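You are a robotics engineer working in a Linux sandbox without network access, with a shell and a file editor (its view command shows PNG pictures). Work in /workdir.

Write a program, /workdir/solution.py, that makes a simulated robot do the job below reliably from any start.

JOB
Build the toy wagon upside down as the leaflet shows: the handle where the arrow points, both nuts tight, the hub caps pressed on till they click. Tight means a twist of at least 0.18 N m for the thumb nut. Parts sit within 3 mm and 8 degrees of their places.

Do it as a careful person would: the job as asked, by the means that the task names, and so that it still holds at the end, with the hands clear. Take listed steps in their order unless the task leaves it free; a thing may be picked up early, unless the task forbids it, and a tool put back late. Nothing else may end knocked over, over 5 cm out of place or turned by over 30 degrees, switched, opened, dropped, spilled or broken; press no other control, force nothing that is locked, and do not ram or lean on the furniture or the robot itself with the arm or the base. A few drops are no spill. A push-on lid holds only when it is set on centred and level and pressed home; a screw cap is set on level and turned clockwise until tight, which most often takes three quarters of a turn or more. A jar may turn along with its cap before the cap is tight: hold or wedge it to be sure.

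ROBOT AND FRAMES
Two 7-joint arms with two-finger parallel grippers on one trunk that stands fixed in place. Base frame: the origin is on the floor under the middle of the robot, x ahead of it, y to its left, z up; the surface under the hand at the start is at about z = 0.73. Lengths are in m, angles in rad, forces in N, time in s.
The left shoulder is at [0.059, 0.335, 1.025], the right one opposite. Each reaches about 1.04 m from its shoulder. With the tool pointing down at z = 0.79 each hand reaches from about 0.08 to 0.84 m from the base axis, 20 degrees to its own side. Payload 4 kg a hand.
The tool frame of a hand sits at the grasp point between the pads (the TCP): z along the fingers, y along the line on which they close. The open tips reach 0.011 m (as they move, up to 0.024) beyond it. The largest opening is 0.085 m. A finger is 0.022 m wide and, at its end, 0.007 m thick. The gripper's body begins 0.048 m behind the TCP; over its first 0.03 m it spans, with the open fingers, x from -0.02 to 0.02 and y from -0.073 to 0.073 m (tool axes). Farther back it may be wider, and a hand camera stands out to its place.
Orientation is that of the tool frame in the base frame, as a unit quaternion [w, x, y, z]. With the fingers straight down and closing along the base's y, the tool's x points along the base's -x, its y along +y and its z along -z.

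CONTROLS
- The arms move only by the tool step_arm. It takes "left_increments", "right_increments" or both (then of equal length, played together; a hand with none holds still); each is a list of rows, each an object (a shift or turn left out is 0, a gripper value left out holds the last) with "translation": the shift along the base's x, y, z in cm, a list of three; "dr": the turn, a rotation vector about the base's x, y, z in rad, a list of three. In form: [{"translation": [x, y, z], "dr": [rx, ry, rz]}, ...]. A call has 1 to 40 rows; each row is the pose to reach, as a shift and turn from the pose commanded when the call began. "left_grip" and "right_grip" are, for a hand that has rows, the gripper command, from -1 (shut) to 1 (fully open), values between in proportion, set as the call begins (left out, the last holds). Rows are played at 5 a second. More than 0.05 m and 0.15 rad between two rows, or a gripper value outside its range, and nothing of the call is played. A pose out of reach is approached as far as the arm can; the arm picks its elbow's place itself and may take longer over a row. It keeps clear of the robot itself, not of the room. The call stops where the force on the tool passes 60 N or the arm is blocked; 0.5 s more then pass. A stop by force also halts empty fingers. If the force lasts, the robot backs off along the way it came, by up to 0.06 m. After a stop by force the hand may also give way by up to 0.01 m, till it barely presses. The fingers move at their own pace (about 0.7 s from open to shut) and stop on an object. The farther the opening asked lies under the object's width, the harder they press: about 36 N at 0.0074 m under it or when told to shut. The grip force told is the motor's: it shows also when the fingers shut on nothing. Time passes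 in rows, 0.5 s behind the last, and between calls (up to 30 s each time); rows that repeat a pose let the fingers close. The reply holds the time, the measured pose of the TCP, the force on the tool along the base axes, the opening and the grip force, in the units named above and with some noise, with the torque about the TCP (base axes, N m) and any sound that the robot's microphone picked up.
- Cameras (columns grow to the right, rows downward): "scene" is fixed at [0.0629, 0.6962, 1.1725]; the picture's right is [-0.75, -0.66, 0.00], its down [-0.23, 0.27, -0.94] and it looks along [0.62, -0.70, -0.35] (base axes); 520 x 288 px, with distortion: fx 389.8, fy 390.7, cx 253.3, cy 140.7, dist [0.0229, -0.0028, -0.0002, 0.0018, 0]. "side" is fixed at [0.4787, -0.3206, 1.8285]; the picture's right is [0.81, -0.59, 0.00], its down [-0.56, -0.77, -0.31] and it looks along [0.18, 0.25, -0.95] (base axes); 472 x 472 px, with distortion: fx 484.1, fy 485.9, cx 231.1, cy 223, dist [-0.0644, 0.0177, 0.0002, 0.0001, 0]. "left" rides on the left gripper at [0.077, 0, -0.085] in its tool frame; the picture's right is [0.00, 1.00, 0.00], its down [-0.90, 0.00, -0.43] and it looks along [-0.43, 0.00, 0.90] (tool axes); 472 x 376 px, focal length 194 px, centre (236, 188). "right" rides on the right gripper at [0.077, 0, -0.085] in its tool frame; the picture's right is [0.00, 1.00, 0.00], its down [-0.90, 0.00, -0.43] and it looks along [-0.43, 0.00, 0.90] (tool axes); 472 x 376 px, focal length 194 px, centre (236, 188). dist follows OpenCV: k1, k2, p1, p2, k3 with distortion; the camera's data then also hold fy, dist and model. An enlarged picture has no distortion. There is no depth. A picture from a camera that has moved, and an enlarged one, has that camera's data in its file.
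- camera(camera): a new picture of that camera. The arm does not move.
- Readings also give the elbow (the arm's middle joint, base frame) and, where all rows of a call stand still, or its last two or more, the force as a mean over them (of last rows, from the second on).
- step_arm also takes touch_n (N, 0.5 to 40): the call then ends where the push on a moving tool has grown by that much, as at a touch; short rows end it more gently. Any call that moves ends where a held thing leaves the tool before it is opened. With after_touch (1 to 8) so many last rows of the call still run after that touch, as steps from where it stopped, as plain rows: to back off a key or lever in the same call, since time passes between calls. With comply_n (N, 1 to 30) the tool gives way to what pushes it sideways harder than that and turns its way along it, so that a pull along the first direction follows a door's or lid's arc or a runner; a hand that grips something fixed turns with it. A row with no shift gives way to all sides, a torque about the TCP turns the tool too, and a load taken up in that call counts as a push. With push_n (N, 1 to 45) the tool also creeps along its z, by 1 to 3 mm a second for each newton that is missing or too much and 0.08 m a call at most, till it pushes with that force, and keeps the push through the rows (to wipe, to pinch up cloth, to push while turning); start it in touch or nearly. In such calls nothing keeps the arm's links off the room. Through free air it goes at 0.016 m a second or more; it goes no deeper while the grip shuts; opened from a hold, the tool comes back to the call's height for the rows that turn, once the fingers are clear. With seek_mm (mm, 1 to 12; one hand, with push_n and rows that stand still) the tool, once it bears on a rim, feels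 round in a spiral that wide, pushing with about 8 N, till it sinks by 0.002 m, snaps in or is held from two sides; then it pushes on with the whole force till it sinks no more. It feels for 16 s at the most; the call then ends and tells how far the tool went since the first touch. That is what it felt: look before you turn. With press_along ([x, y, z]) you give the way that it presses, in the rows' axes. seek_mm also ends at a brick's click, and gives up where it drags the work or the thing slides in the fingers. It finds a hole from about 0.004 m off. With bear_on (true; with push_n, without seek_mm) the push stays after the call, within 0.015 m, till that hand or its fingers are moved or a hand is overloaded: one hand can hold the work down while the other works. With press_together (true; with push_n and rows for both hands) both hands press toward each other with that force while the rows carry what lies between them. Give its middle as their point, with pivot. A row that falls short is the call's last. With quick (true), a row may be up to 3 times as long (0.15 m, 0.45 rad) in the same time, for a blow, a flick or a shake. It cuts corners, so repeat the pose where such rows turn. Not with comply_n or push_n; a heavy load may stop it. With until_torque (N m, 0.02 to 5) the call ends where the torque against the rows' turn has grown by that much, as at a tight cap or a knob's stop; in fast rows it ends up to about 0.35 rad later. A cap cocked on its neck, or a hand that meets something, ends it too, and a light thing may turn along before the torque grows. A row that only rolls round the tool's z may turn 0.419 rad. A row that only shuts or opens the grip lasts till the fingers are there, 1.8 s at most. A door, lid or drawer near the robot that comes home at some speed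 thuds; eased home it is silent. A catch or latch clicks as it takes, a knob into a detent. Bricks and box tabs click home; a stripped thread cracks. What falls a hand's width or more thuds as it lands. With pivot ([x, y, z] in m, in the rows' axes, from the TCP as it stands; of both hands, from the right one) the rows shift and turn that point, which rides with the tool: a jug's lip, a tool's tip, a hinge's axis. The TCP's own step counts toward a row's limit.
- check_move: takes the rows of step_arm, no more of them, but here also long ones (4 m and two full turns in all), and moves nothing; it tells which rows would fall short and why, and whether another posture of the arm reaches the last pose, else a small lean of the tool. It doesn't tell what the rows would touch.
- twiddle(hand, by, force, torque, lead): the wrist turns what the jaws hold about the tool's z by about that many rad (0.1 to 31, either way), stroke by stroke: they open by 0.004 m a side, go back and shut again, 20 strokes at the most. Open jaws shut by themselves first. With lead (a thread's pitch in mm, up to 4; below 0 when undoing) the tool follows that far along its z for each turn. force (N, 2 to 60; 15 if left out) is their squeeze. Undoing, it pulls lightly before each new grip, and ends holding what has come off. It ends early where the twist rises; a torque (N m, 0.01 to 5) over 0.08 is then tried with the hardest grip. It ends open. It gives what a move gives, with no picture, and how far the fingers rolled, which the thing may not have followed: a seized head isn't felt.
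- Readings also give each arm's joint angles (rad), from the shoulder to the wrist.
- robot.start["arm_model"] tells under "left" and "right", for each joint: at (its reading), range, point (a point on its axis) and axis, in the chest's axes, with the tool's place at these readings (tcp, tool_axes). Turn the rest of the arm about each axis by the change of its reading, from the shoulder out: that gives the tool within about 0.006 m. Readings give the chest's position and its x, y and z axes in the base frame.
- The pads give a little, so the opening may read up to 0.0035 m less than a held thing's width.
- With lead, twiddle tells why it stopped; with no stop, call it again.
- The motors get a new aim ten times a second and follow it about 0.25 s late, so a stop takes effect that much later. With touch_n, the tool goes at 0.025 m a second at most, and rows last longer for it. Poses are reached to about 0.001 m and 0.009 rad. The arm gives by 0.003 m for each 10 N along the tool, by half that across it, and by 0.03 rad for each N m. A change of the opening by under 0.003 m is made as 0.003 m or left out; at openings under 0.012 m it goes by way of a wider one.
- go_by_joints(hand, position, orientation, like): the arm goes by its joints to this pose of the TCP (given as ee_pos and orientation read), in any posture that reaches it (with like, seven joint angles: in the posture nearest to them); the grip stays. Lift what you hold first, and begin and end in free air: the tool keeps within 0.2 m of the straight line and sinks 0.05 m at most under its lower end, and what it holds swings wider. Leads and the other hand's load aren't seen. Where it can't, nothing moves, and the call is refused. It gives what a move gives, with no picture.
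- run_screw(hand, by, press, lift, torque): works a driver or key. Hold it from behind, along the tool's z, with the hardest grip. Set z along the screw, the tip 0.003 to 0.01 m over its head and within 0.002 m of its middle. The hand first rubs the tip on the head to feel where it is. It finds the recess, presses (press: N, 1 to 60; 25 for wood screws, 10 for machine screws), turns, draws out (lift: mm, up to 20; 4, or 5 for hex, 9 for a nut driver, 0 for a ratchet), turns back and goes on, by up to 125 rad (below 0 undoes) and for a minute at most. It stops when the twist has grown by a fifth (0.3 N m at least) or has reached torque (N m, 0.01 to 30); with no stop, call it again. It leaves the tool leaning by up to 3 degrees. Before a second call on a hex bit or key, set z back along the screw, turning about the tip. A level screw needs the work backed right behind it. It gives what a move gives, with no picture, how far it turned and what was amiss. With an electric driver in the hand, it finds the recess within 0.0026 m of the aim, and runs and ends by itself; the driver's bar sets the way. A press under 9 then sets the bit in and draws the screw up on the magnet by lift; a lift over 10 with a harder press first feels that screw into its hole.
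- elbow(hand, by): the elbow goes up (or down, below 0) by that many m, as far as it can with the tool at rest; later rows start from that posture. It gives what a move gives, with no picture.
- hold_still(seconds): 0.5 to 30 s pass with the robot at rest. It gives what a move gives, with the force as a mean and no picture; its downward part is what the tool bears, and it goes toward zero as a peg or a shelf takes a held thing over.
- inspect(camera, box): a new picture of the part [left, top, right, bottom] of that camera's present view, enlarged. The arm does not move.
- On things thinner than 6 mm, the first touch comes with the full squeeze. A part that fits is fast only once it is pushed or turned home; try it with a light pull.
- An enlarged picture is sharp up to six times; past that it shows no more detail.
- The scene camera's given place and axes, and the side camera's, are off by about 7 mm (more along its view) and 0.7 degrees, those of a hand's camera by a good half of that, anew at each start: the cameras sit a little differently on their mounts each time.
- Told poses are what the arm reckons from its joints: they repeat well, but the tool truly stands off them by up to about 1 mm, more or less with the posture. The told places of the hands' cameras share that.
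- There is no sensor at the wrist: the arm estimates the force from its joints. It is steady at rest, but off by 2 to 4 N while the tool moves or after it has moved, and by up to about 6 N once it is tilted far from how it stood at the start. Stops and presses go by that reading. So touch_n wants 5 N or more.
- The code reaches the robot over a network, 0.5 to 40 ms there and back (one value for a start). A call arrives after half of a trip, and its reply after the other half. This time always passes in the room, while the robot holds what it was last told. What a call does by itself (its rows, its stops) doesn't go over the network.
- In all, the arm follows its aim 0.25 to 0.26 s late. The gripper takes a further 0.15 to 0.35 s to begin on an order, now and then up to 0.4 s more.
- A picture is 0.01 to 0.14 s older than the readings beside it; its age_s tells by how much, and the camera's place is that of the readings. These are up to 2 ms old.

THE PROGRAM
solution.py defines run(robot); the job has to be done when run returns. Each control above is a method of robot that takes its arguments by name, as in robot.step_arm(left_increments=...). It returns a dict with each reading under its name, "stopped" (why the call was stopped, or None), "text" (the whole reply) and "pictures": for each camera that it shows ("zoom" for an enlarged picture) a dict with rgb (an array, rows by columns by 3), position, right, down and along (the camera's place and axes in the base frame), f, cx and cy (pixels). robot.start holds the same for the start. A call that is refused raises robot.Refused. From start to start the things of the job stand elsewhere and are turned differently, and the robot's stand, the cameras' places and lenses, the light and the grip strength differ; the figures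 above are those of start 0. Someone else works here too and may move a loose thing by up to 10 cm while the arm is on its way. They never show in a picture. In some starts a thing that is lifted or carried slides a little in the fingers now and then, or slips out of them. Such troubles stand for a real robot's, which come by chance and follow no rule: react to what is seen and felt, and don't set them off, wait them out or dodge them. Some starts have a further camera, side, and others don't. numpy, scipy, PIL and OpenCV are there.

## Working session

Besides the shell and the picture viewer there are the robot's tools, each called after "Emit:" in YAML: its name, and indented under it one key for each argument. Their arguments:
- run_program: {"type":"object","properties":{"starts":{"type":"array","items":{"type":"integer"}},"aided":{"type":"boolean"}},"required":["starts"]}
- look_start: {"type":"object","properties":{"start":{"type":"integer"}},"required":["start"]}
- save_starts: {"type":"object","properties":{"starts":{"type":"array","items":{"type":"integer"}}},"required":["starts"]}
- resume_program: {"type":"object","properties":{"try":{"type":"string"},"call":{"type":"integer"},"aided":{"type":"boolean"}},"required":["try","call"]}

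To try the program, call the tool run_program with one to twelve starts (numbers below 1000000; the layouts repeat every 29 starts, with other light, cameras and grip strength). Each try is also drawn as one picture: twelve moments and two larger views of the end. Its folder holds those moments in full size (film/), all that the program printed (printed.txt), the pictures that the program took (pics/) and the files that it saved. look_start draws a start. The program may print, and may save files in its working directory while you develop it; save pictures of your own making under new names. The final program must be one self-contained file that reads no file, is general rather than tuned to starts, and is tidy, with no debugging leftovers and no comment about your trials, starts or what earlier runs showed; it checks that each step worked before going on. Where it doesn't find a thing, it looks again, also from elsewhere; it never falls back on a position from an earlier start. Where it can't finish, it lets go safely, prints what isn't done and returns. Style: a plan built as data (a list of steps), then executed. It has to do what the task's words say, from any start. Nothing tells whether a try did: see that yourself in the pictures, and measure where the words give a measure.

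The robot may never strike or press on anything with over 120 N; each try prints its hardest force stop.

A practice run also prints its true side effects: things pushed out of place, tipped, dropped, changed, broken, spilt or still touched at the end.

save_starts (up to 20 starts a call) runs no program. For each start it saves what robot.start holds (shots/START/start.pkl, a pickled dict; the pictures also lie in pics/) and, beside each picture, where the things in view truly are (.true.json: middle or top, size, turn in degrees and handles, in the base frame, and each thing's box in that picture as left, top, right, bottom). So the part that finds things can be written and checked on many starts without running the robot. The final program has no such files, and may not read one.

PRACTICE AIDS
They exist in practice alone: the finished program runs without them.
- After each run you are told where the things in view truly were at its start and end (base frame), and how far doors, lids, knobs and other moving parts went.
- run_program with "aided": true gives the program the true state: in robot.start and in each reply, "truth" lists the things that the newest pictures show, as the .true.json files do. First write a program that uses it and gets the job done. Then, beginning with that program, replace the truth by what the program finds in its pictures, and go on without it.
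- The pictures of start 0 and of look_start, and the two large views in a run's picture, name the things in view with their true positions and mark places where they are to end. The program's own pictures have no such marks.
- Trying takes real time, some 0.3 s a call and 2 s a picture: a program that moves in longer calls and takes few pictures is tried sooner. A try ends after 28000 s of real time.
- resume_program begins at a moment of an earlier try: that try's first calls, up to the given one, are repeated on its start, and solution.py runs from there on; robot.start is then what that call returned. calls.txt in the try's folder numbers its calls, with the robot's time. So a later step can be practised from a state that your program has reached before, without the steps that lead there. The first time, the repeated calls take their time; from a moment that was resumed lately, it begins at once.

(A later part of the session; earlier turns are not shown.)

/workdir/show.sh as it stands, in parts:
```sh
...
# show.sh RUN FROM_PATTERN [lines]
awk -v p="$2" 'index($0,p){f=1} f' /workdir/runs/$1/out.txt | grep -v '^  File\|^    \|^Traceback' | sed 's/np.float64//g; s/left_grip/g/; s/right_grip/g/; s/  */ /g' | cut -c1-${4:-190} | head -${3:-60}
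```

```bash
cd /workdir; sed -n '654,847p' runs/024_start60/out.txt | sed 's/np.float64//g; s/  */ /g; s/sw [-0-9.]* q [-0-9.]* [-0-9.]* [-0-9.]* //' | grep -v ' travel \|lookouts' | cut -c1-230
```

```text
fit_part rear right cap [#663 cpu 146 real 1017]
pick right cap [ 661.9 -191.8 730. ] [1.57, 0.78, -0.0] -> [530.7 -93.5 788. ] [-1.52, -0.79, -0.0] score 1.49 [#663 cpu 147 real 1017]
 #664 940s grasp 6 r [ 515.6 -299.6 1039.6] F [ 0.9 -2. 1.1] w 34.0/0 {'right_grip': (-0.2)} 
 fit79 pick cap_edges sup 1.00 n 50 at [ 662.4 -191.9 730.1] d [ 0.5 -0.1 0.2] dr [-0. 0. -0.]
 #667 947s grasp 13 r [ 662.3 -201.4 761.2] F [ 0.6 -1.5 0.1] w 34.0/0 
 #668 948s grasp 3 r [ 662.5 -201.5 757.8] F [ 0.2 -1.3 -0.2] w 34.0/0 
 #669 950s grasp 6 r [ 662.5 -201.6 757.8] F [ 0.3 -1.4 -0.1] w 21.6/43 {'right_grip': (-1.0)} 
 #670 952s pick 4 r [ 662.5 -201.3 777.3] F [-0.7 -1.8 -0.2] w 21.6/44 
 #671 953s brace 6 l [ 515.4 300.1 1040.4] F [2.1 0.9 0.6] w 0.0/35 {'left_grip': (-1.0)} 
 #674 960s back_up 4 l [520.5 104. 800.8] F [2. 2.1 1.7] w 0.0/36 
line_up [#674 cpu 147 real 1039]
 fit80 line_up wheel_edges sup 0.89 n 120 at [532.3 -81.3 787.6] d [ 2.2 1.3 -0.4] dr [-0.1 -0. 0.8]
 fit81 check_load cap_edges sup 1.00 n 30 at [ 534.5 -119.8 787.8] d [-0.1 -0.2 0.1] dr [-0.1 -0. 0. ]
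 fit82 check_load cap_edges sup 1.00 n 32 at [ 534.5 -119.8 787.7] d [-0.1 -0.2 0.1] dr [-0.2 -0. 0. ]
 #680 970s line_up 3 r [ 536. -141.3 797.4] F [-0.4 -0.7 -1.2] w 21.1/43 
 #681 973s push_on 8 r [ 534. -121. 797.5] F [ 0.1 -1.2 -0.5] w 21.1/44 
 #682 975s let_go 6 r [ 534. -121. 797.5] F [ 0.2 -0.8 -0.6] w 35.2/0 {'right_grip': (-0.17)} 
 #683 976s let_go 4 r [ 535.2 -145.9 822.4] F [-0.1 -0.7 -3. ] w 35.2/0 
 #684 978s brace 6 r [ 534.9 -145.8 822.4] F [-0.5 -0.7 -3. ] w 0.0/34 {'right_grip': (-1.0)} 
 #688 984s back_up 4 r [ 532.6 -125. 800.4] F [ 0.8 -0.3 0.4] w 0.0/34 
 #689 986s squeeze 7 l [521.1 102.2 801.2] F [ 0.1 15.6 5.3] Tz 0.11 w 0.0/34 {'push_n': 15, 'press_together': True, 'pivot': array([-0. , 0.1, 0. ])} 
 #689 986s squeeze 7 r [ 532.8 -123.3 801. ] F [ -0.1 -14.8 3.5] Tz -0.01 w 0.0/34 {'push_n': 15, 'press_together': True, 'pivot': array([-0. , 0.1, 0. ])} 
 #690 988s squeeze 7 l [521.4 102.1 801.2] F [-0.9 22. 6.7] Tz 0.12 w 0.0/34 {'push_n': 22, 'press_together': True, 'pivot': array([-0. , 0.1, 0. ])} 
 #690 988s squeeze 7 r [ 532.6 -123.2 801.1] F [ 0.3 -21.5 4.5] Tz -0.01 w 0.0/34 {'push_n': 22, 'press_together': True, 'pivot': array([-0. , 0.1, 0. ])} 
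 #691 990s squeeze 7 l [521.8 102.1 801.2] F [-3.2 29.5 8.1] Tz 0.05 w 0.0/34 {'push_n': 29, 'press_together': True, 'pivot': array([-0. , 0.1, 0. ])} 
 #691 990s squeeze 7 r [ 532.7 -123. 801.2] F [ -0.1 -28.9 5.6] Tz 0.00 w 0.0/34 {'push_n': 29, 'press_together': True, 'pivot': array([-0. , 0.1, 0. ])} 
 #692 992s squeeze 7 l [522.9 101.5 801.4] F [-3.9 36.4 9.1] Tz 0.11 w 0.0/34 {'push_n': 36, 'press_together': True, 'pivot': array([-0. , 0.1, 0. ])} {'heard': 'snap'} 
 #692 992s squeeze 7 r [ 534. -122.3 801.1] F [ -0.4 -36.2 8.8] Tz 0.04 w 0.0/34 {'push_n': 36, 'press_together': True, 'pivot': array([-0. , 0.1, 0. ])} {'heard': 'snap'} 
 #693 993s squeeze 4 l [522.8 101.8 801.2] F [ 0.1 19.6 5.3] w 0.0/34 
 #693 993s squeeze 4 r [ 534.1 -122.6 800.9] F [ 1.9 -19.4 4. ] w 0.0/34 
survey [#693 cpu 147 real 1123]
 #700 1007s straighten go_by_joints r [ 514.8 -300.5 1040.3] F [ 0.7 -2.5 1.6] w 0.0/34 
 id122 cap NO l s 0.43 sup 1.00/29 at [527.9 281.8 729.8] tilt 0.00
 id123 cap NO l s 0.22 sup 0.71/42 at [858.9 -2.2 741.3] tilt 1.57
 id124 cap NO r s 0.15 sup 0.66/50 at [844.7 37.2 740.9] tilt 1.57
 id125 cap NO l s 0.12 sup 0.70/40 at [838.6 11.4 741.2] tilt 1.57
 id126 cap NO r s 0.08 sup 0.71/38 at [840.5 25.4 741.1] tilt 1.57
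 id127 cap ok l s 0.20 sup 0.73/51 at [829.8 -8.1 740.9] tilt 1.57
 ov66 x3 ids 8 bed [592.9 13.5] 0.4 bias [-0.8 0.2 0.1] ODD cap [820.9 -6.7 740.9] err 304 tilt 90/0 TILTED cap [820.9 -6.7 740.9] 90
review [#720 cpu 154 real 1164]
 exam19 rear right cap on=True sup 1.00 n 64 off [-0.2 -0.1 -0.7] [ 0.1 -0.6 -0. ]
fit_part front left cap [#721 cpu 154 real 1165]
pick left cap [ 650.5 -259.3 730. ] [-1.57, 0.78, 0.0] -> [662.3 98.2 788. ] [1.58, -0.79, -0.0] score -1.55 [#721 cpu 154 real 1165]
 #722 1028s grasp 6 l [ 514.9 300. 1039.9] F [ 3. -0.1 0.1] w 34.0/0 {'left_grip': (-0.2)} 
 fit83 pick cap_edges sup 1.00 n 49 at [ 650.1 -259. 730.2] d [-0.4 0.3 0.2] dr [ 0. -0. 0.]
 #725 1035s grasp 13 l [ 649.7 -250.3 761.6] F [ 2. -0.6 3.1] w 34.0/0 
 #726 1036s grasp 3 l [ 650.2 -249.2 757. ] F [2.2 0.6 2.5] w 34.0/0 
 #727 1038s grasp 6 l [ 650.3 -249.2 757.2] F [2.3 0.8 2.9] w 21.6/44 {'left_grip': (-1.0)} 
 #728 1040s pick 4 l [ 650.6 -249. 777.2] F [2.6 0.4 0.2] w 21.6/44 
TROUBLE fit_part the right hand has no room to hold the wagon
recover [#728 cpu 154 real 1176]
 #730 1043s recover 8 l [ 650.5 -249.1 757.1] F [1.2 1.7 3. ] w 21.6/44 
 #731 1045s recover 6 l [ 650.5 -249. 757.2] F [1.1 1.7 2.5] w 34.0/0 {'left_grip': (-0.21)} 
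 #732 1046s recover 3 l [ 650.3 -248.7 802. ] F [1.8 2.6 3.1] w 34.0/0 
survey [#733 cpu 154 real 1184]
 ov72 x1 ids 4 bed [592.8 13.6] 0.4 bias [-0.6 0.1 0. ] 
review [#739 cpu 158 real 1191]
 exam20 front left cap on=False sup 0.14 n 64 off [ 0. -0.1 2.9] [-0. 0. 0.]
fit_part front left cap [#740 cpu 158 real 1193]
pick left cap [528.2 281.7 729.3] [-1.4, 0.52, -0.02] -> [662.1 98.3 788. ] [1.58, -1.07, -0.0] score 0.29 [#740 cpu 158 real 1193]
 #741 1056s grasp 6 l [ 514.9 299.4 1039.5] F [ 2.5 -1.3 1.3] w 34.0/0 {'left_grip': (-0.2)} 
 fit84 pick cap_edges sup 1.00 n 48 at [528.8 281.7 729.4] d [0.6 0. 0. ] dr [ 0. -0. 0.]
 #744 1063s grasp 13 l [528.4 284.3 761.6] F [2.8 0.9 2.3] w 34.0/0 
 #745 1064s grasp 2 l [529.3 284.8 758.3] F [2. 2. 1.8] w 34.0/0 
 #746 1066s grasp 6 l [529.3 284.8 758.3] F [2. 1.9 1.8] w 21.1/44 {'left_grip': (-1.0)} 
 #747 1068s pick 4 l [529.2 284.5 778.1] F [ 2.2 -1.6 0.9] w 21.1/43 
 #748 1069s brace 6 r [ 515.4 -299.8 1039.6] F [ 1.8 -1.4 1.4] w 0.0/33 {'right_grip': (-1.0)} 
 #751 1076s back_up 4 r [663.2 -96. 800.8] F [1.6 0.1 0.8] w 0.0/34 
line_up [#751 cpu 159 real 1212]
 fit85 line_up wheel_edges sup 0.94 n 121 at [662.5 87. 787.5] d [ 0.3 -0.5 -0.5] dr [0.2 0. 0.3]
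 fit86 check_load cap_edges sup 0.68 n 31 at [662.3 123.7 788.4] d [ 0.4 -1.5 0.3] dr [-0.1 -0. -0. ]
 fit87 check_load cap_edges sup 0.83 n 29 at [662.2 130. 787.8] d [ 0.3 4.8 -0.3] dr [-6.2 -0. -0.2]
 #761 1092s line_up 5 l [661.7 142.2 793.2] F [2.6 1.6 2.2] w 21.1/44 
 #762 1094s push_on 8 l [662.7 124.2 793.5] F [2.1 5.3 0.3] w 21.1/44 
 #763 1096s let_go 6 l [662.1 121.8 793.2] F [2.7 2.1 2.3] w 35.2/0 {'left_grip': (-0.17)} 
 #764 1097s let_go 4 l [661.8 146.7 817.9] F [0.6 1.1 2.2] w 35.2/0 
 #765 1100s brace 6 l [661.9 146.7 817.9] F [1.8 1.5 2.4] w 0.0/34 {'left_grip': (-1.0)} 
 #769 1105s back_up 3 l [662. 130.8 800.1] F [2.1 0.8 0.3] w 0.0/34 
 #770 1107s squeeze 7 l [663. 127.8 800.5] F [-1.3 13.3 4.5] Tz 0.02 w 0.0/34 {'push_n': 15, 'press_together': True, 'pivot': array([-0. , 0.1, -0. ])} 
 #770 1107s squeeze 7 r [665.5 -93.5 801. ] F [ -1.3 -16.7 1.5] Tz 0.14 w 0.0/34 {'push_n': 15, 'press_together': True, 'pivot': array([-0. , 0.1, -0. ])} 
 #771 1109s squeeze 7 l [664.1 127.1 801.1] F [-1.3 20.2 5.1] Tz 0.06 w 0.0/34 {'push_n': 22, 'press_together': True, 'pivot': array([-0. , 0.1, -0. ])} {'heard': 'snap'} 
 #771 1109s squeeze 7 r [666.5 -92.8 801.2] F [ -2.1 -23.6 2.8] Tz 0.13 w 0.0/34 {'push_n': 22, 'press_together': True, 'pivot': array([-0. , 0.1, -0. ])} {'heard': 'snap'} 
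 #772 1110s squeeze 4 l [663.7 127.4 800.9] F [1.8 8.1 3.5] w 0.0/34 
 #772 1110s squeeze 4 r [666.4 -93.1 801. ] F [ 1.4 -10.9 0.1] w 0.0/34 
survey [#772 cpu 159 real 1273]
 ov74 x1 ids 2 bed [591.6 19.8] 3.9 bias [-0.8 0.2 0. ] 
review [#784 cpu 162 real 1301]
 exam21 front left cap on=True sup 1.00 n 65 off [0. 1. 0.5] [-0.6 -0.6 0. ]
fit_part front right cap [#785 cpu 162 real 1302]
pick right cap [ 650.7 -259.1 729.9] [1.57, 0.78, -0.0] -> [667.2 -59.4 788. ] [-1.5, -0.79, -0.0] score 1.09 [#785 cpu 162 real 1303]
 #786 1130s grasp 6 r [ 515. -300. 1039.5] F [-1. 2. 2.4] w 34.0/0 {'right_grip': (-0.2)} 
 fit88 pick cap_edges sup 1.00 n 51 at [ 651.1 -259.1 730.1] d [ 0.4 -0. 0.2] dr [-0. 0. -0.]
 #789 1137s grasp 13 r [ 650.8 -268.3 761.6] F [-0.2 -0.8 -0.8] w 34.0/0 
 #790 1138s grasp 3 r [ 651.4 -268. 756.6] F [-0.5 -0.8 -1.2] w 34.0/0 
 #791 1140s grasp 6 r [ 651.4 -268.1 756.6] F [-0.5 -0.9 -1.2] w 21.1/44 {'right_grip': (-1.0)} 
 #792 1141s pick 4 r [ 651.6 -268.1 776.7] F [-0.4 -1.5 -1.1] w 21.1/44 
 #793 1143s brace 6 l [ 515. 299.6 1040.2] F [2.8 0.6 3.3] w 0.0/34 {'left_grip': (-1.0)} 
 #796 1149s back_up 3 l [653.8 138.5 800.2] F [2.2 0.6 1.3] w 0.0/33 
line_up [#796 cpu 162 real 1321]
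 fit89 line_up wheel_edges sup 0.91 n 119 at [667. -47.5 787.5] d [ 0.6 1.1 -0.5] dr [-0.2 -0. -1.1]
 fit90 check_load cap_edges sup 1.00 n 33 at [669.2 -86.3 789.9] d [ 0. -0.1 0.5] dr [-0. -0. 0.]
 fit91 check_load cap_edges sup 1.00 n 33 at [669.2 -86.4 789.9] d [ 0. -0.1 0.5] dr [-0. -0. 0.]
 #802 1162s line_up 3 r [ 671.4 -105.4 795.4] F [ 0.9 -2.9 0.3] w 21.1/43 
 #803 1164s push_on 8 r [669.8 -85.8 797.2] F [ 0.2 -3.9 -1.3] w 21.1/44 
 #804 1166s let_go 6 r [669.8 -85.8 797.2] F [ 0.1 -3.6 -1. ] w 35.2/0 {'right_grip': (-0.17)} 
 #805 1167s let_go 4 r [ 671.1 -110. 822.1] F [ 0.3 -1.1 -0.5] w 35.2/0 
 #806 1169s brace 6 r [ 671.1 -110. 822.1] F [ 0.3 -1. -0.4] w 0.0/34 {'right_grip': (-1.0)} 
 #810 1175s back_up 4 r [669.5 -91.2 800.3] F [0.3 0.7 1.5] w 0.0/34 
 #811 1177s squeeze 7 l [655.7 136.1 801. ] F [-0.8 14.8 3.5] Tz 0.06 w 0.0/34 {'push_n': 15, 'press_together': True, 'pivot': array([-0. , 0.1, 0. ])} 
 #811 1177s squeeze 7 r [671.4 -89.1 801. ] F [ -1.5 -14.9 5.5] Tz 0.08 w 0.0/34 {'push_n': 15, 'press_together': True, 'pivot': array([-0. , 0.1, 0. ])} 
 #812 1179s squeeze 7 l [656.4 135.6 800.9] F [-2. 21.4 4. ] Tz 0.02 w 0.0/34 {'push_n': 22, 'press_together': True, 'pivot': array([-0. , 0.1, 0. ])} {'heard': 'snap'} 
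 #812 1179s squeeze 7 r [671.7 -88.1 801.5] F [ -0.7 -22.6 5.8] Tz 0.08 w 0.0/34 {'push_n': 22, 'press_together': True, 'pivot': array([-0. , 0.1, 0. ])} {'heard': 'snap'} 
 #813 1180s squeeze 4 l [656.1 135.8 800.8] F [1.8 9.6 2. ] w 0.0/34 
 #813 1180s squeeze 4 r [671.6 -88.4 801.3] F [ 2.2 -9.2 3.4] w 0.0/34 
survey [#813 cpu 163 real 1368]
 #818 1188s straighten go_by_joints l [ 515.2 300.1 1040.1] F [ 4.4 -0.6 0.3] w 0.0/34 
 #821 1195s straighten go_by_joints r [ 515. -300.5 1040.1] F [ 0.3 -2.2 3.4] w 0.0/34 
 ov76 x1 ids 2 bed [589.5 25.1] 6.8 bias [-0.7 0.2 0.1] 
review [#825 cpu 166 real 1390]
 exam22 front right cap on=True sup 1.00 n 64 off [-0.4 0.5 -1.1] [-0. -0.6 0. ]
 exam23 rear beam on=True sup 0.92 n 92 off [ 0.3 -0.5 -0.1] [ 0.1 -0. 0.2]
 exam24 front beam on=True sup 0.79 n 82 off [ 0.5 -0.4 -0.1] [-0.2 -0.4 -0.4]
 exam25 front handle on=True sup 0.82 n 234 off [-1. 0.4 4.4] [3. 7.8 1.6]
 exam26 rear nut on=True sup 0.97 n 192 off [0.2 0.1 6.2] [ 0.1 0.1 -0. ]
 exam27 front nut on=True sup 0.98 n 192 off [0. 0.1 7.2] [0. 0. 0.]
 exam28 rear left wheel on=True sup 0.95 n 113 off [-0.5 0.6 1.2] [-0.9 0.2 0. ]
 exam29 rear right wheel on=True sup 0.90 n 117 off [-0.4 -0.9 -0.2] [0.1 0. 0. ]
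 exam30 front left wheel on=True sup 0.98 n 111 off [-0.3 0.9 1.5] [-1.5 0.2 0. ]
 exam31 front right wheel on=True sup 0.98 n 110 off [-0.4 0.6 -0.6] [-0.5 0.1 0. ]
 exam32 rear left cap on=True sup 1.00 n 66 off [-0.3 0.5 -0. ] [-0.1 -0.8 0. ]
 exam33 rear right cap on=True sup 1.00 n 65 off [-0.2 -0.9 -0.1] [ 0.3 -0.5 -0. ]
 exam34 front left cap on=True sup 1.00 n 67 off [-0. 0.9 0.7] [-0.6 -0.6 0. ]
 exam35 front right cap on=True sup 1.00 n 64 off [-0.4 0.5 -1.1] [-0. -0.6 0. ]
END 05:26:33 05:49:56 calls 844 cpu 169 real 1403
```

```bash
cd /workdir; grep -n '#69[2-9] \|#70[0-3] ' runs/024_start60/out.txt | sed 's/np.float64//g; s/  */ /g' | cut -c1-200; for r in 024_start61 024_start63 024_start68 022_start40 022_start43; do echo == $r; grep -A5 "snap" runs/$r/out.txt | grep -v '^--\|^survey' | sed 's/np.float64//g; s/  */ /g; s/sw [-0-9.]* q [-0-9.]* [-0-9.]* [-0-9.]* //; s/press_together.*//' | cut -c1-150 | head -18; done
```

```text
689: #692 992s squeeze 7 l [522.9 101.5 801.4] F [-3.9 36.4 9.1] Tz 0.11 sw -0.1 q -0.1 0.9 -2.1 w 0.0/34 {'push_n': 36, 'press_together': True, 'pivot': array([-0. , 0.1, 0. ])} {'heard': 'snap'} 
690: #692 992s squeeze 7 r [ 534. -122.3 801.1] F [ -0.4 -36.2 8.8] Tz 0.04 sw -0.0 q 0.0 0.8 -2.0 w 0.0/34 {'push_n': 36, 'press_together': True, 'pivot': array([-0. , 0.1, 0. ])} {'heard': 'snap'} 
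691: #693 993s squeeze 4 l [522.8 101.8 801.2] F [ 0.1 19.6 5.3] sw -0.0 q -0.1 0.8 -2.0 w 0.0/34 
692: #693 993s squeeze 4 r [ 534.1 -122.6 800.9] F [ 1.9 -19.4 4. ] sw 0.0 q 0.0 0.8 -2.0 w 0.0/34 
693:survey [#693 cpu 147 real 1123]
694: #694 994s travel 4 l [522.3 99.8 838.8] F [ 1.1 17.6 -0.3] sw -0.1 q -0.1 0.9 -2.1 w 0.0/34 
695: #695 999s travel 17 l [ 513.8 286. 1041.2] F [ 3.1 -0.3 -0.1] sw 0.0 q 0.1 0.7 -0.2 w 0.0/36 
696: #696 1000s travel elbow l [ 513.8 286.1 1041.4] F [ 3.4 -0.3 -0.1] sw 0.0 q 0.1 0.7 -0.2 w 0.0/36 {'by': (0.15)} {'left hand out of reach, approached as far as the arm can': 'row 1'} 
697: #697 1001s travel 2 l [ 514.6 301.1 1040.2] F [3.8 0.3 0.1] sw 0.0 q 0.1 0.7 -0.1 w 0.0/35 
698: #698 1002s travel 4 r [ 531.2 -108. 850.7] F [2.1 0.2 1.8] sw 0.0 q -0.0 0.9 -1.9 w 0.0/34 
699: #699 1006s travel 16 r [ 515.4 -299.8 1040.3] F [ 0.8 -2.8 1.5] sw 0.0 q 0.1 0.7 -0.2 w 0.0/34 
700: #700 1007s straighten go_by_joints r [ 514.8 -300.5 1040.3] F [ 0.7 -2.5 1.6] sw 0.1 q 0.2 0.7 -0.2 w 0.0/34 
== 024_start61
 #580 844s squeeze 7 l [517.8 102.6 801.2] F [-1.8 14. 2.5] Tz -0.02 w 0.0/34 {'push_n': 15, '
 #580 844s squeeze 7 r [ 534. -117.5 801.5] F [ 0.9 -15.1 3.2] Tz -0.14 w 0.0/34 {'push_n': 15, '
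 #581 845s squeeze 4 l [517. 103.9 801. ] F [ 1.7 0.1 -0.2] w 0.0/35 
 #581 845s squeeze 4 r [ 534.1 -117.9 801.3] F [ 1.6 -0.7 0.1] w 0.0/34 
 #582 847s travel 4 l [516.4 104.4 840.7] F [ 2.6 0.1 -0.4] w 0.0/35 
 #583 850s travel 17 l [ 515.3 299.6 1040.7] F [2.5 1.2 0.2] w 0.0/35 REAL 13
 #620 916s squeeze 7 l [519.7 102.3 800.2] F [-5.3 36.7 8.4] Tz -0.01 w 0.0/35 {'push_n': 36, '
 #620 916s squeeze 7 r [ 536.1 -121.4 801.3] F [ 2.1 -35. 6.3] Tz -0.12 w 0.0/34 {'push_n': 36, '
 #621 918s squeeze 4 l [519.5 102.6 800.1] F [-1.3 20.7 3.5] w 0.0/34 
 #621 918s squeeze 4 r [ 536.2 -121.7 801.1] F [ 2.9 -19.9 4.4] w 0.0/34 
 #622 919s travel 4 l [519.1 100.8 837.8] F [-1.3 18.9 -1.2] w 0.0/35 
 #623 923s travel 17 l [ 513.9 287. 1043.1] F [ 0.8 0.4 -0.9] w 0.0/36 
 #665 991s squeeze 7 l [661.1 130.4 801.4] F [-1.8 29.6 3.1] Tz 0.07 w 0.0/34 {'push_n': 29, '
 #665 991s squeeze 7 r [670. -89. 801.] F [ -2.2 -28.2 6.1] Tz -0.18 w 0.0/34 {'push_n': 29, '
 #666 992s squeeze 4 l [660.8 130.7 801.1] F [ 0.5 16. 3.5] w 0.0/34 
 #666 992s squeeze 4 r [669.7 -89.3 800.9] F [ 3.1 -14.6 1.8] w 0.0/34 
 #667 993s travel 4 l [659.6 129. 838. ] F [-1.9 12.8 -2.7] w 0.0/34 
 #668 997s travel 17 l [ 512.9 287.8 1042.3] F [ 2.7 -0.2 -2.5] w 0.0/32 REAL 9
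== 024_start63
 #622 915s squeeze 7 l [539.1 96.6 802. ] F [-3.1 34.9 6.2] Tz 0.03 w 0.0/19 {'push_n': 36, '
 #622 915s squeeze 7 r [ 523.8 -122.5 800.7] F [ -5.8 -37.5 8.9] Tz 0.15 w 0.0/19 {'push_n': 36, '
 #623 916s squeeze 4 l [539.2 96.9 801.7] F [-0.8 19.7 4. ] w 0.0/19 
 #623 916s squeeze 4 r [ 523.6 -122.8 800.6] F [ -1.2 -22.9 2.7] w 0.0/19 
 #624 917s travel 4 l [538.6 94.6 839.6] F [ 0.6 16. 0. ] w 0.0/18 
 #625 921s travel 16 l [ 512.3 287.1 1041.7] F [ 0.6 -1. 0.5] w 0.0/21 REAL 9
 #663 986s squeeze 7 l [540.1 116.9 800.4] F [ 0.3 28.9 4.6] Tz -0.05 w 0.0/19 {'push_n': 29, '
 #663 986s squeeze 7 r [ 515.4 -106.2 801.9] F [ -7.3 -29.2 4.8] Tz 0.15 w 0.0/19 {'push_n': 29, '
 #664 987s squeeze 4 l [539.7 117.3 800. ] F [ 0.7 13.5 2.6] w 0.0/19 
 #664 987s squeeze 4 r [ 515.4 -106.6 801.8] F [ -0.9 -12.1 1.1] w 0.0/19 
 #665 989s travel 4 l [539.3 115.3 837.8] F [ 1.2 9.5 -2.5] w 0.0/19 
 #666 992s travel 15 l [ 512.7 291.2 1043.1] F [-0.1 -1.8 1.1] w 0.0/21 
 #703 1057s squeeze 7 l [681.9 111.9 802.3] F [ 0.1 19.8 2.5] Tz 0.03 w 0.0/19 {'push_n': 22, '
 #703 1057s squeeze 7 r [ 652.4 -106.4 800.8] F [ -4.5 -24.5 3.9] Tz 0.01 w 0.0/19 {'push_n': 22, '
 #704 1058s squeeze 4 l [682.2 112.2 802.1] F [1.5 8.2 3.1] w 0.0/19 
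 #704 1058s squeeze 4 r [ 651.1 -106.3 800.7] F [ 1.4 -9.9 2.9] w 0.0/20 
 #705 1059s travel 4 l [680.4 110.7 839. ] F [ 0. 6.3 -1.8] w 0.0/19 
 #706 1063s travel 15 l [ 513.4 293. 1041.7] F [-1. -2.1 1.3] w 0.0/23 
== 024_start68
 #498 780s squeeze 7 l [540.4 101.3 801.6] F [-0.7 28.6 5.1] Tz -0.10 w 0.0/25 {'push_n': 29, '
 #498 780s squeeze 7 r [ 519.6 -118.5 800.4] F [ -4.6 -29.5 8.6] Tz -0.05 w 0.0/25 {'push_n': 29, '
 #499 781s squeeze 4 l [540.5 101.6 801.4] F [ 1.6 13.6 2.1] w 0.0/25 
 #499 781s squeeze 4 r [ 519.4 -118.8 800.3] F [ 1.5 -13.2 3.9] w 0.0/25 
 #500 782s travel 4 l [539.7 99.8 838.3] F [ 2.9 10. -1.7] w 0.0/26 
 #501 786s travel 16 l [ 513.1 293.1 1042.8] F [ 0.2 0.4 -0.3] w 0.0/28 
 #538 851s squeeze 7 l [543.6 113.5 800.7] F [ 2.8 22.9 3.5] Tz -0.02 w 0.0/25 {'push_n': 22, '
 #538 851s squeeze 7 r [ 512.5 -110.1 801.2] F [ -5.1 -21.2 6. ] Tz -0.01 w 0.0/25 {'push_n': 22, '
 #539 852s squeeze 4 l [543.3 113.7 800.6] F [ 3.7 8.4 -0.1] w 0.0/25 
 #539 852s squeeze 4 r [ 512.1 -110.6 800.8] F [ 1.5 -4.6 1.4] w 0.0/25 
 #540 854s travel 4 l [542.2 109.4 839.7] F [-0.3 1.6 -1.3] w 0.0/29 
 #541 858s travel 15 l [ 515.6 299.8 1041.6] F [ 0.8 3.4 -0.4] w 0.0/28 REAL 9
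 #576 921s squeeze 7 l [684.9 96.5 800.8] F [ 1.9 21.4 -0.3] Tz 0.01 w 0.0/25 {'push_n': 22, '
 #576 921s squeeze 7 r [ 652.5 -122. 800.8] F [ -4.4 -20.6 5.2] Tz -0.06 w 0.0/25 {'push_n': 22, '
 #577 922s squeeze 4 l [684.8 96.6 800.6] F [ 1.6 11.1 -1.4] w 0.0/25 
 #577 922s squeeze 4 r [ 651.1 -122.3 800.7] F [ 0.6 -8.9 1.8] w 0.0/25 
 #578 924s travel 4 l [682.9 95.1 838. ] F [ 0.1 7.4 -3.5] w 0.0/25 
 #579 927s travel 15 l [ 513.7 293. 1042.9] F [0.3 2.5 0.6] w 0.0/29 
== 022_start40
== 022_start43
 #431 660s squeeze 7 l [518.4 84.6 801.2] F [-5.6 28.1 7.8] Tz 0.00 w 0.0/27 {'push_n': 29, '
 #431 660s squeeze 7 r [ 538.3 -134.5 801.3] F [ 1. -27.2 2.3] Tz 0.02 w 0.0/26 {'push_n': 29, '
 #432 661s squeeze 4 l [518.2 85. 801.1] F [-1.2 10.5 4.2] w 0.0/27 
 #432 661s squeeze 4 r [ 538.4 -134.7 801.1] F [ 1. -14. 0.6] w 0.0/27 
 #433 663s travel 4 l [518.3 84.1 838.4] F [ 1.5 8.7 -1. ] w 0.0/27 
 #434 667s travel 17 l [ 549.6 294.2 1042.5] F [0.8 1.7 3.3] w 0.0/27 
 #472 730s squeeze 7 l [525.6 94.3 801.4] F [-4.1 36.9 9.3] Tz 0.02 w 0.0/27 {'push_n': 36, '
 #472 730s squeeze 7 r [ 529.7 -129.9 801.2] F [ -1.8 -35.3 4.6] Tz -0.03 w 0.0/26 {'push_n': 36, '
 #473 731s squeeze 4 l [525.6 94.6 801.2] F [-0.3 20.5 7.3] w 0.0/27 
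 #473 731s squeeze 4 r [ 529.4 -130.2 801. ] F [ 0.8 -19.5 2.2] w 0.0/26 
 #474 732s travel 4 l [526.5 92.6 837.9] F [-0.2 19.6 0.7] w 0.0/27 
 #475 736s travel 17 l [ 548.2 288.4 1042.5] F [1.8 2. 0.4] w 0.0/27 
 #511 797s squeeze 7 l [672.6 107.4 801.9] F [ 0.9 20.8 1.4] Tz 0.11 w 0.0/27 {'push_n': 22, '
 #511 797s squeeze 7 r [ 662.1 -112.5 800.6] F [ -2.5 -23.8 4.5] Tz 0.07 w 0.0/27 {'push_n': 22, '
 #512 798s squeeze 4 l [672.4 107.8 801.7] F [3.5 9.6 2.1] w 0.0/27 
 #512 798s squeeze 4 r [ 661.8 -112.8 800.5] F [ 1. -9.9 0. ] w 0.0/27 
 #513 800s travel 4 l [671.3 106.5 837.8] F [ 0. 5.9 -3.4] w 0.0/27 
 #514 804s travel 16 l [ 549.1 294.2 1043.5] F [2. 0.5 3.2] w 0.0/30 REAL 10
```

```bash
cd /workdir; cat > v.sh <<'E'
#!/bin/bash
# v.sh RUN from to [width]
sed -n "$2,$3p" /workdir/runs/$1/out.txt | sed 's/np.float64//g; s/  */ /g; s/sw [-0-9.]* q [-0-9.]* [-0-9.]* [-0-9.]* //; s/.press_together.*)}//; s/{.[a-z]*_grip.: (\(.*\))}/g\1/' | cut -c1-${4:-170}
E
chmod +x v.sh; ./v.sh 024_start63 320 350; echo; ./v.sh 024_start68 222 248; echo; ./v.sh 024_start68 454 478; cat dev/x2.py
```

```text
 #347 479s travel 11 r [ 515.2 -299.5 1040.3] F [0.5 0.4 0. ] w 38.1/0 
 ov36 x1 ids 2 bed [599.4 -20.4] -3.8 bias [0.8 0.2 0.1] ODD washer [ 914.5 -216.5 745.1] err 5 tilt 10/0 TILTED washer [ 914.5 -216.5 745.1] 10
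review [#351 cpu 89 real 495]
 exam10 front handle on=True sup 0.84 n 251 off [-1.5 -0.5 3.2] [-0.1 7.7 -0.1]
fit_part rear washer [#353 cpu 90 real 498]
pick right washer [ 914.4 -216.8 743.1] [0.53, 0.6, -0.11] -> [529.6 -15.8 800. ] [1.68, 0.74, -0.0] score -1.61 [#353 cpu 92 real 502]
 #354 486s grasp 6 r [ 515.6 -299.1 1040.3] F [0.6 0.5 0.3] w 34.7/0 g-0.19 
 #355 489s travel 13 r [ 909.3 -217.5 810.9] F [ 0.7 -1.2 0.8] w 34.7/0 
 fit38 pick washer_edges sup 0.97 n 74 at [ 918.4 -217.8 743.9] d [ 4.1 -1. 0.8] dr [-2.2 -0.2 0.2]
 #357 493s grasp 13 r [ 912.1 -217.2 772.7] F [ 0.2 -1.9 0.6] w 34.7/0 
 #358 494s grasp 3 r [ 913.3 -217. 766.9] F [ 0.8 -1.7 -1. ] w 34.7/0 
 #359 496s grasp 6 r [ 913.3 -217. 767.2] F [ 1.5 -1.4 2.1] w 0.0/19 g-1.0 
TROUBLE pick the fingers did not close on the washer
recover [#359 cpu 92 real 510]
 #360 497s recover 3 r [ 913. -217. 798.3] F [-0.4 -1.3 0.3] w 0.0/23 row 3 (right hand): the held thing left the tool; the commanded pose is now the measured one 
 #361 500s travel 13 r [ 514.9 -300. 1039.5] F [1.5 1.7 3. ] w 0.0/24 
survey [#361 cpu 92 real 513]
 ov38 x1 ids 3 bed [599.5 -20.5] -3.8 bias [0.7 0.2 0.1] ODD washer [ 920.7 -226.2 744.1] err 5 tilt 21/21 TILTED washer [ 920.7 -226.2 744.1] 21
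review [#366 cpu 95 real 521]
 exam11 rear washer on=False sup 0.56 n 128 off [ 0.7 0.2 -0.6] [-0.1 0. 0. ]
fit_part rear washer [#368 cpu 95 real 522]
pick right washer [ 932.4 -166.7 737.9] [0.7, 0.9, 0.0] -> [529.7 -15.9 800. ] [1.85, 0.9, -0.0] score -2.25 [#368 cpu 97 real 524]
 #369 508s grasp 6 r [ 515.4 -299.8 1039.5] F [1.3 1.7 2.9] w 34.7/0 g-0.19 
 #370 512s travel 14 r [ 922.6 -175.1 804.8] F [0.8 0.8 1.9] w 34.7/0 
 fit39 pick washer_edges sup 1.00 n 73 at [ 931.5 -169.4 738. ] d [-0.9 -2.7 0.1] dr [ 0. -0. -0.]
 #372 515s grasp 13 r [ 921.7 -176.5 763.1] F [ 0.6 -2.8 -0.6] w 34.7/0 
 #373 516s grasp 2 r [ 922.4 -177.1 759.3] F [-0.4 -2.8 1. ] w 34.7/0 
 #374 518s grasp 6 r [ 922.8 -177.5 759.6] F [-1.5 -0.8 2.1] w 22.1/28 g-1.0 
 #375 519s pick 4 r [ 922.1 -177. 778.9] F [ 1.1 -1.7 0.9] w 22.1/30 
line_up [#375 cpu 97 real 533]
 #376 521s travel 4 r [ 922.4 -177.4 819.8] F [1.4 0.1 1.8] w 22.1/29 

 ov22 x1 ids 2 bed [597.9 -20. ] -5.4 bias [-0.1 1. 0. ] ODD washer [ 860.9 -226.6 745. ] err 4 tilt 11/0 TILTED washer [ 860.9 -226.6 745. ] 11
review [#240 cpu 66 real 379]
 exam3 rear washer on=True sup 0.80 n 134 off [0.7 0.6 0.3] [-0.2 0.5 0. ]
fit_part front washer [#242 cpu 66 real 381]
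pick right washer [ 860.7 -226.9 743.1] [0.53, 0.42, -0.06] -> [667.6 -26.6 811. ] [1.48, 0.6, -0.0] score -0.14 [#242 cpu 68 real 383]
 #243 356s grasp 6 r [ 515.3 -300. 1039.8] F [ 1.3 -0.9 -0.9] w 33.6/0 g-0.19 
 #244 359s travel 12 r [ 859.6 -225.7 812.7] F [ 0. 0.2 -0.1] w 33.6/0 
 fit34 pick washer_edges sup 0.93 n 72 at [ 864.1 -226.1 737.5] d [ 3.4 0.8 -5.6] dr [-0.1 -0.5 0.1]
 #246 362s grasp 14 r [ 862.8 -224.9 764.9] F [ 0.4 -0.7 0.4] w 33.6/0 
 #247 363s grasp 2 r [ 863.4 -224.9 764.5] F [ 0.6 -0.7 3.5] w 33.6/0 
 #248 366s grasp 6 r [ 863.7 -223.7 767.8] F [ 1.2 -0.2 4.3] w 0.0/25 g-1.0 
TROUBLE pick the fingers did not close on the washer
recover [#248 cpu 68 real 391]
 #249 366s recover 3 r [ 862.8 -225.4 795.3] F [-0.2 -0.3 -0.8] w 0.0/28 row 3 (right hand): the held thing left the tool; the commanded pose is now the measured one 
 #250 370s travel 12 r [ 514.6 -299.9 1039.5] F [ 1. -1. 0.5] w 0.0/28 
survey [#250 cpu 68 real 393]
 ov24 x1 ids 4 bed [598. -19.9] -5.4 bias [-0.1 0.9 0. ] 
review [#256 cpu 72 real 401]
 exam4 front washer on=False sup 0.38 n 141 off [-0.4 -0.1 0. ] [-0. 0. 0.]
fit_part front washer [#258 cpu 72 real 402]
pick right washer [ 872.1 -231.6 737.9] [-0.87, 0.9, -0.0] -> [667.7 -26.6 811. ] [1.48, 0.9, -0.0] score -1.53 [#258 cpu 74 real 405]
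 #259 378s grasp 6 r [ 515.1 -299.5 1039.8] F [ 0.6 -1. 1. ] w 34.9/0 g-0.19 
 #260 381s travel 12 r [ 864.5 -223. 803.5] F [ 1. -0.2 -0.6] w 34.9/0 
 fit35 pick washer_edges sup 0.85 n 74 at [ 870.9 -231.5 738. ] d [-1.3 0.1 0.1] dr [-0. -0. 0.]
 #262 384s grasp 13 r [ 862.4 -221.6 763.8] F [ 1.6 -2. -0.1] w 34.9/0 
 #263 386s grasp 3 r [ 863.2 -222.4 759.5] F [ 0.2 -1.9 0.7] w 34.9/0 
 #264 388s grasp 6 r [ 863.2 -222.4 759.5] F [ 0.2 -1.9 0.8] w 22.9/35 g-1.0 

review [#455 cpu 106 real 719]
 exam11 front right wheel on=True sup 0.99 n 128 off [-0.3 0.7 -0.7] [-0.7 0.1 0. ]
fit_part rear left cap [#456 cpu 107 real 721]
pick left cap [634.4 149.2 730. ] [-1.75, 0.78, 0.0] -> [536.6 72.3 788. ] [1.47, -0.79, -0.0] score 1.85 [#456 cpu 107 real 721]
 #457 706s grasp 6 l [ 514.8 299.8 1040. ] F [1.9 3.8 0.2] w 34.0/0 g-0.2 
 #458 710s travel 18 l [635.8 158.6 801.2] F [-0.6 -1.9 1.1] w 34.0/0 
 fit66 pick cap_edges sup 1.00 n 48 at [634.2 148.8 730.1] d [-0.1 -0.3 0.2] dr [ 0. -0. 0.]
 #460 713s grasp 13 l [635.9 157.9 761.4] F [-1.1 -0.9 0.7] w 34.0/0 
 #461 714s grasp 3 l [635.8 158. 757.1] F [-0.1 -0.9 1. ] w 34.0/0 
 #462 717s grasp 6 l [635.8 158. 757.1] F [ 0. -0.7 1. ] w 0.0/29 g-1.0 
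TROUBLE pick the fingers did not close on the cap
recover [#462 cpu 107 real 729]
 #463 718s recover 3 l [635.7 158. 802.6] F [-0.3 -1.4 -0.1] w 0.0/29 
 #464 722s travel 18 l [ 515.2 300. 1040. ] F [-1.2 0.8 -0.3] w 0.0/29 
survey [#464 cpu 107 real 732]
 ov42 x1 ids 3 bed [598. -18.4] -5.7 bias [0.1 0.7 0.1] 
review [#469 cpu 110 real 738]
 exam12 rear left cap on=False sup 0.17 n 65 off [ 0. -0.2 2.1] [-0. 0.1 -0. ]
fit_part rear left cap [#470 cpu 110 real 740]
pick left cap [643.7 258.4 730. ] [-1.22, 0.78, 0.0] -> [536.7 72.3 788. ] [1.47, -0.79, -0.0] score 0.73 [#470 cpu 111 real 740]
 #471 728s grasp 6 l [ 515.3 299.7 1039.7] F [-1.2 1. -0.4] w 34.0/0 g-0.2 
 #472 732s travel 13 l [640. 267.2 801.9] F [-1.6 -0.1 0. ] w 34.0/0 
 fit67 pick cap_edges sup 1.00 n 48 at [643.8 257.9 730.1] d [ 0.1 -0.4 0.1] dr [0. 0. 0.]
 #474 735s grasp 13 l [641. 266.7 761.1] F [-1. 1.4 0.5] w 34.0/0 
 #475 736s grasp 3 l [641. 266.6 757.6] F [-1.7 1.3 0.5] w 34.0/0 

def experiment(robot):
    cell = Cell(robot)
    for arm in cell.arms: arm.move(arm.park); arm.straighten()
    survey(cell); arm = cell.arms[1]
    def where(near):
        arm.look(near[None] + 0.02 * np.eye(3)); ws = [t for t in _H['last_truth'] if t['name'] == 'thick washer']
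        return min(ws, key=lambda t: norm(vec(*t['centre']) - near))
    p = min((t.pose.p for t in cell.things if t.kind is WASHER), key=lambda p: p[1])
    for z, lean, heading in ((0.2, .3, 0), (-0.4, .3, 0), (-0.4, .45, -.26), (-0.4, .6, -.26), (-0.4, .6, .79), (-0.4, .74, -.26), (-0.4, .74, .79), (-1.0, .74, .79), (-1.0, .6, -.26), (0.2, .6, -.26), (0.2, .74, .79)):
        hold = pinch((0, 0, z), lean, 22.6); tool = upright(p, heading) * hold.tool
        arm.grip(hold.width + 2 * CLEAR); arm.move(tool.shifted(HOVER * Z)); w = where(p); p = vec(*w['centre'][:2], w['foot_top_z'][0]); tool = upright(p, heading) * hold.tool
        arm.creep(tool.shifted((HOVER - 5 * MM) * Z), tool.shifted(4 * MM * Z)); arm.creep(tool); e = arm.pose.p - tool.p
        arm.grip(0); F = arm.force; width = arm.opening; arm.move(tool.shifted(20 * MM * Z), 0.05); w2 = where(p + 0.02 * Z)
        note('RES', z, lean, heading, 'err', mmv(e), 'F', F, 'w %.1f %.1f' % (width * 1000, arm.opening * 1000), 'moved', mmv(vec(*w2['centre']) - vec(*w['centre'])), 'tilt', w2['tilt'], 'from', w['centre'], w['tilt'])
        arm.creep(tool.shifted(0.5 * MM * Z), touch=6); let_go(cell, arm)
```

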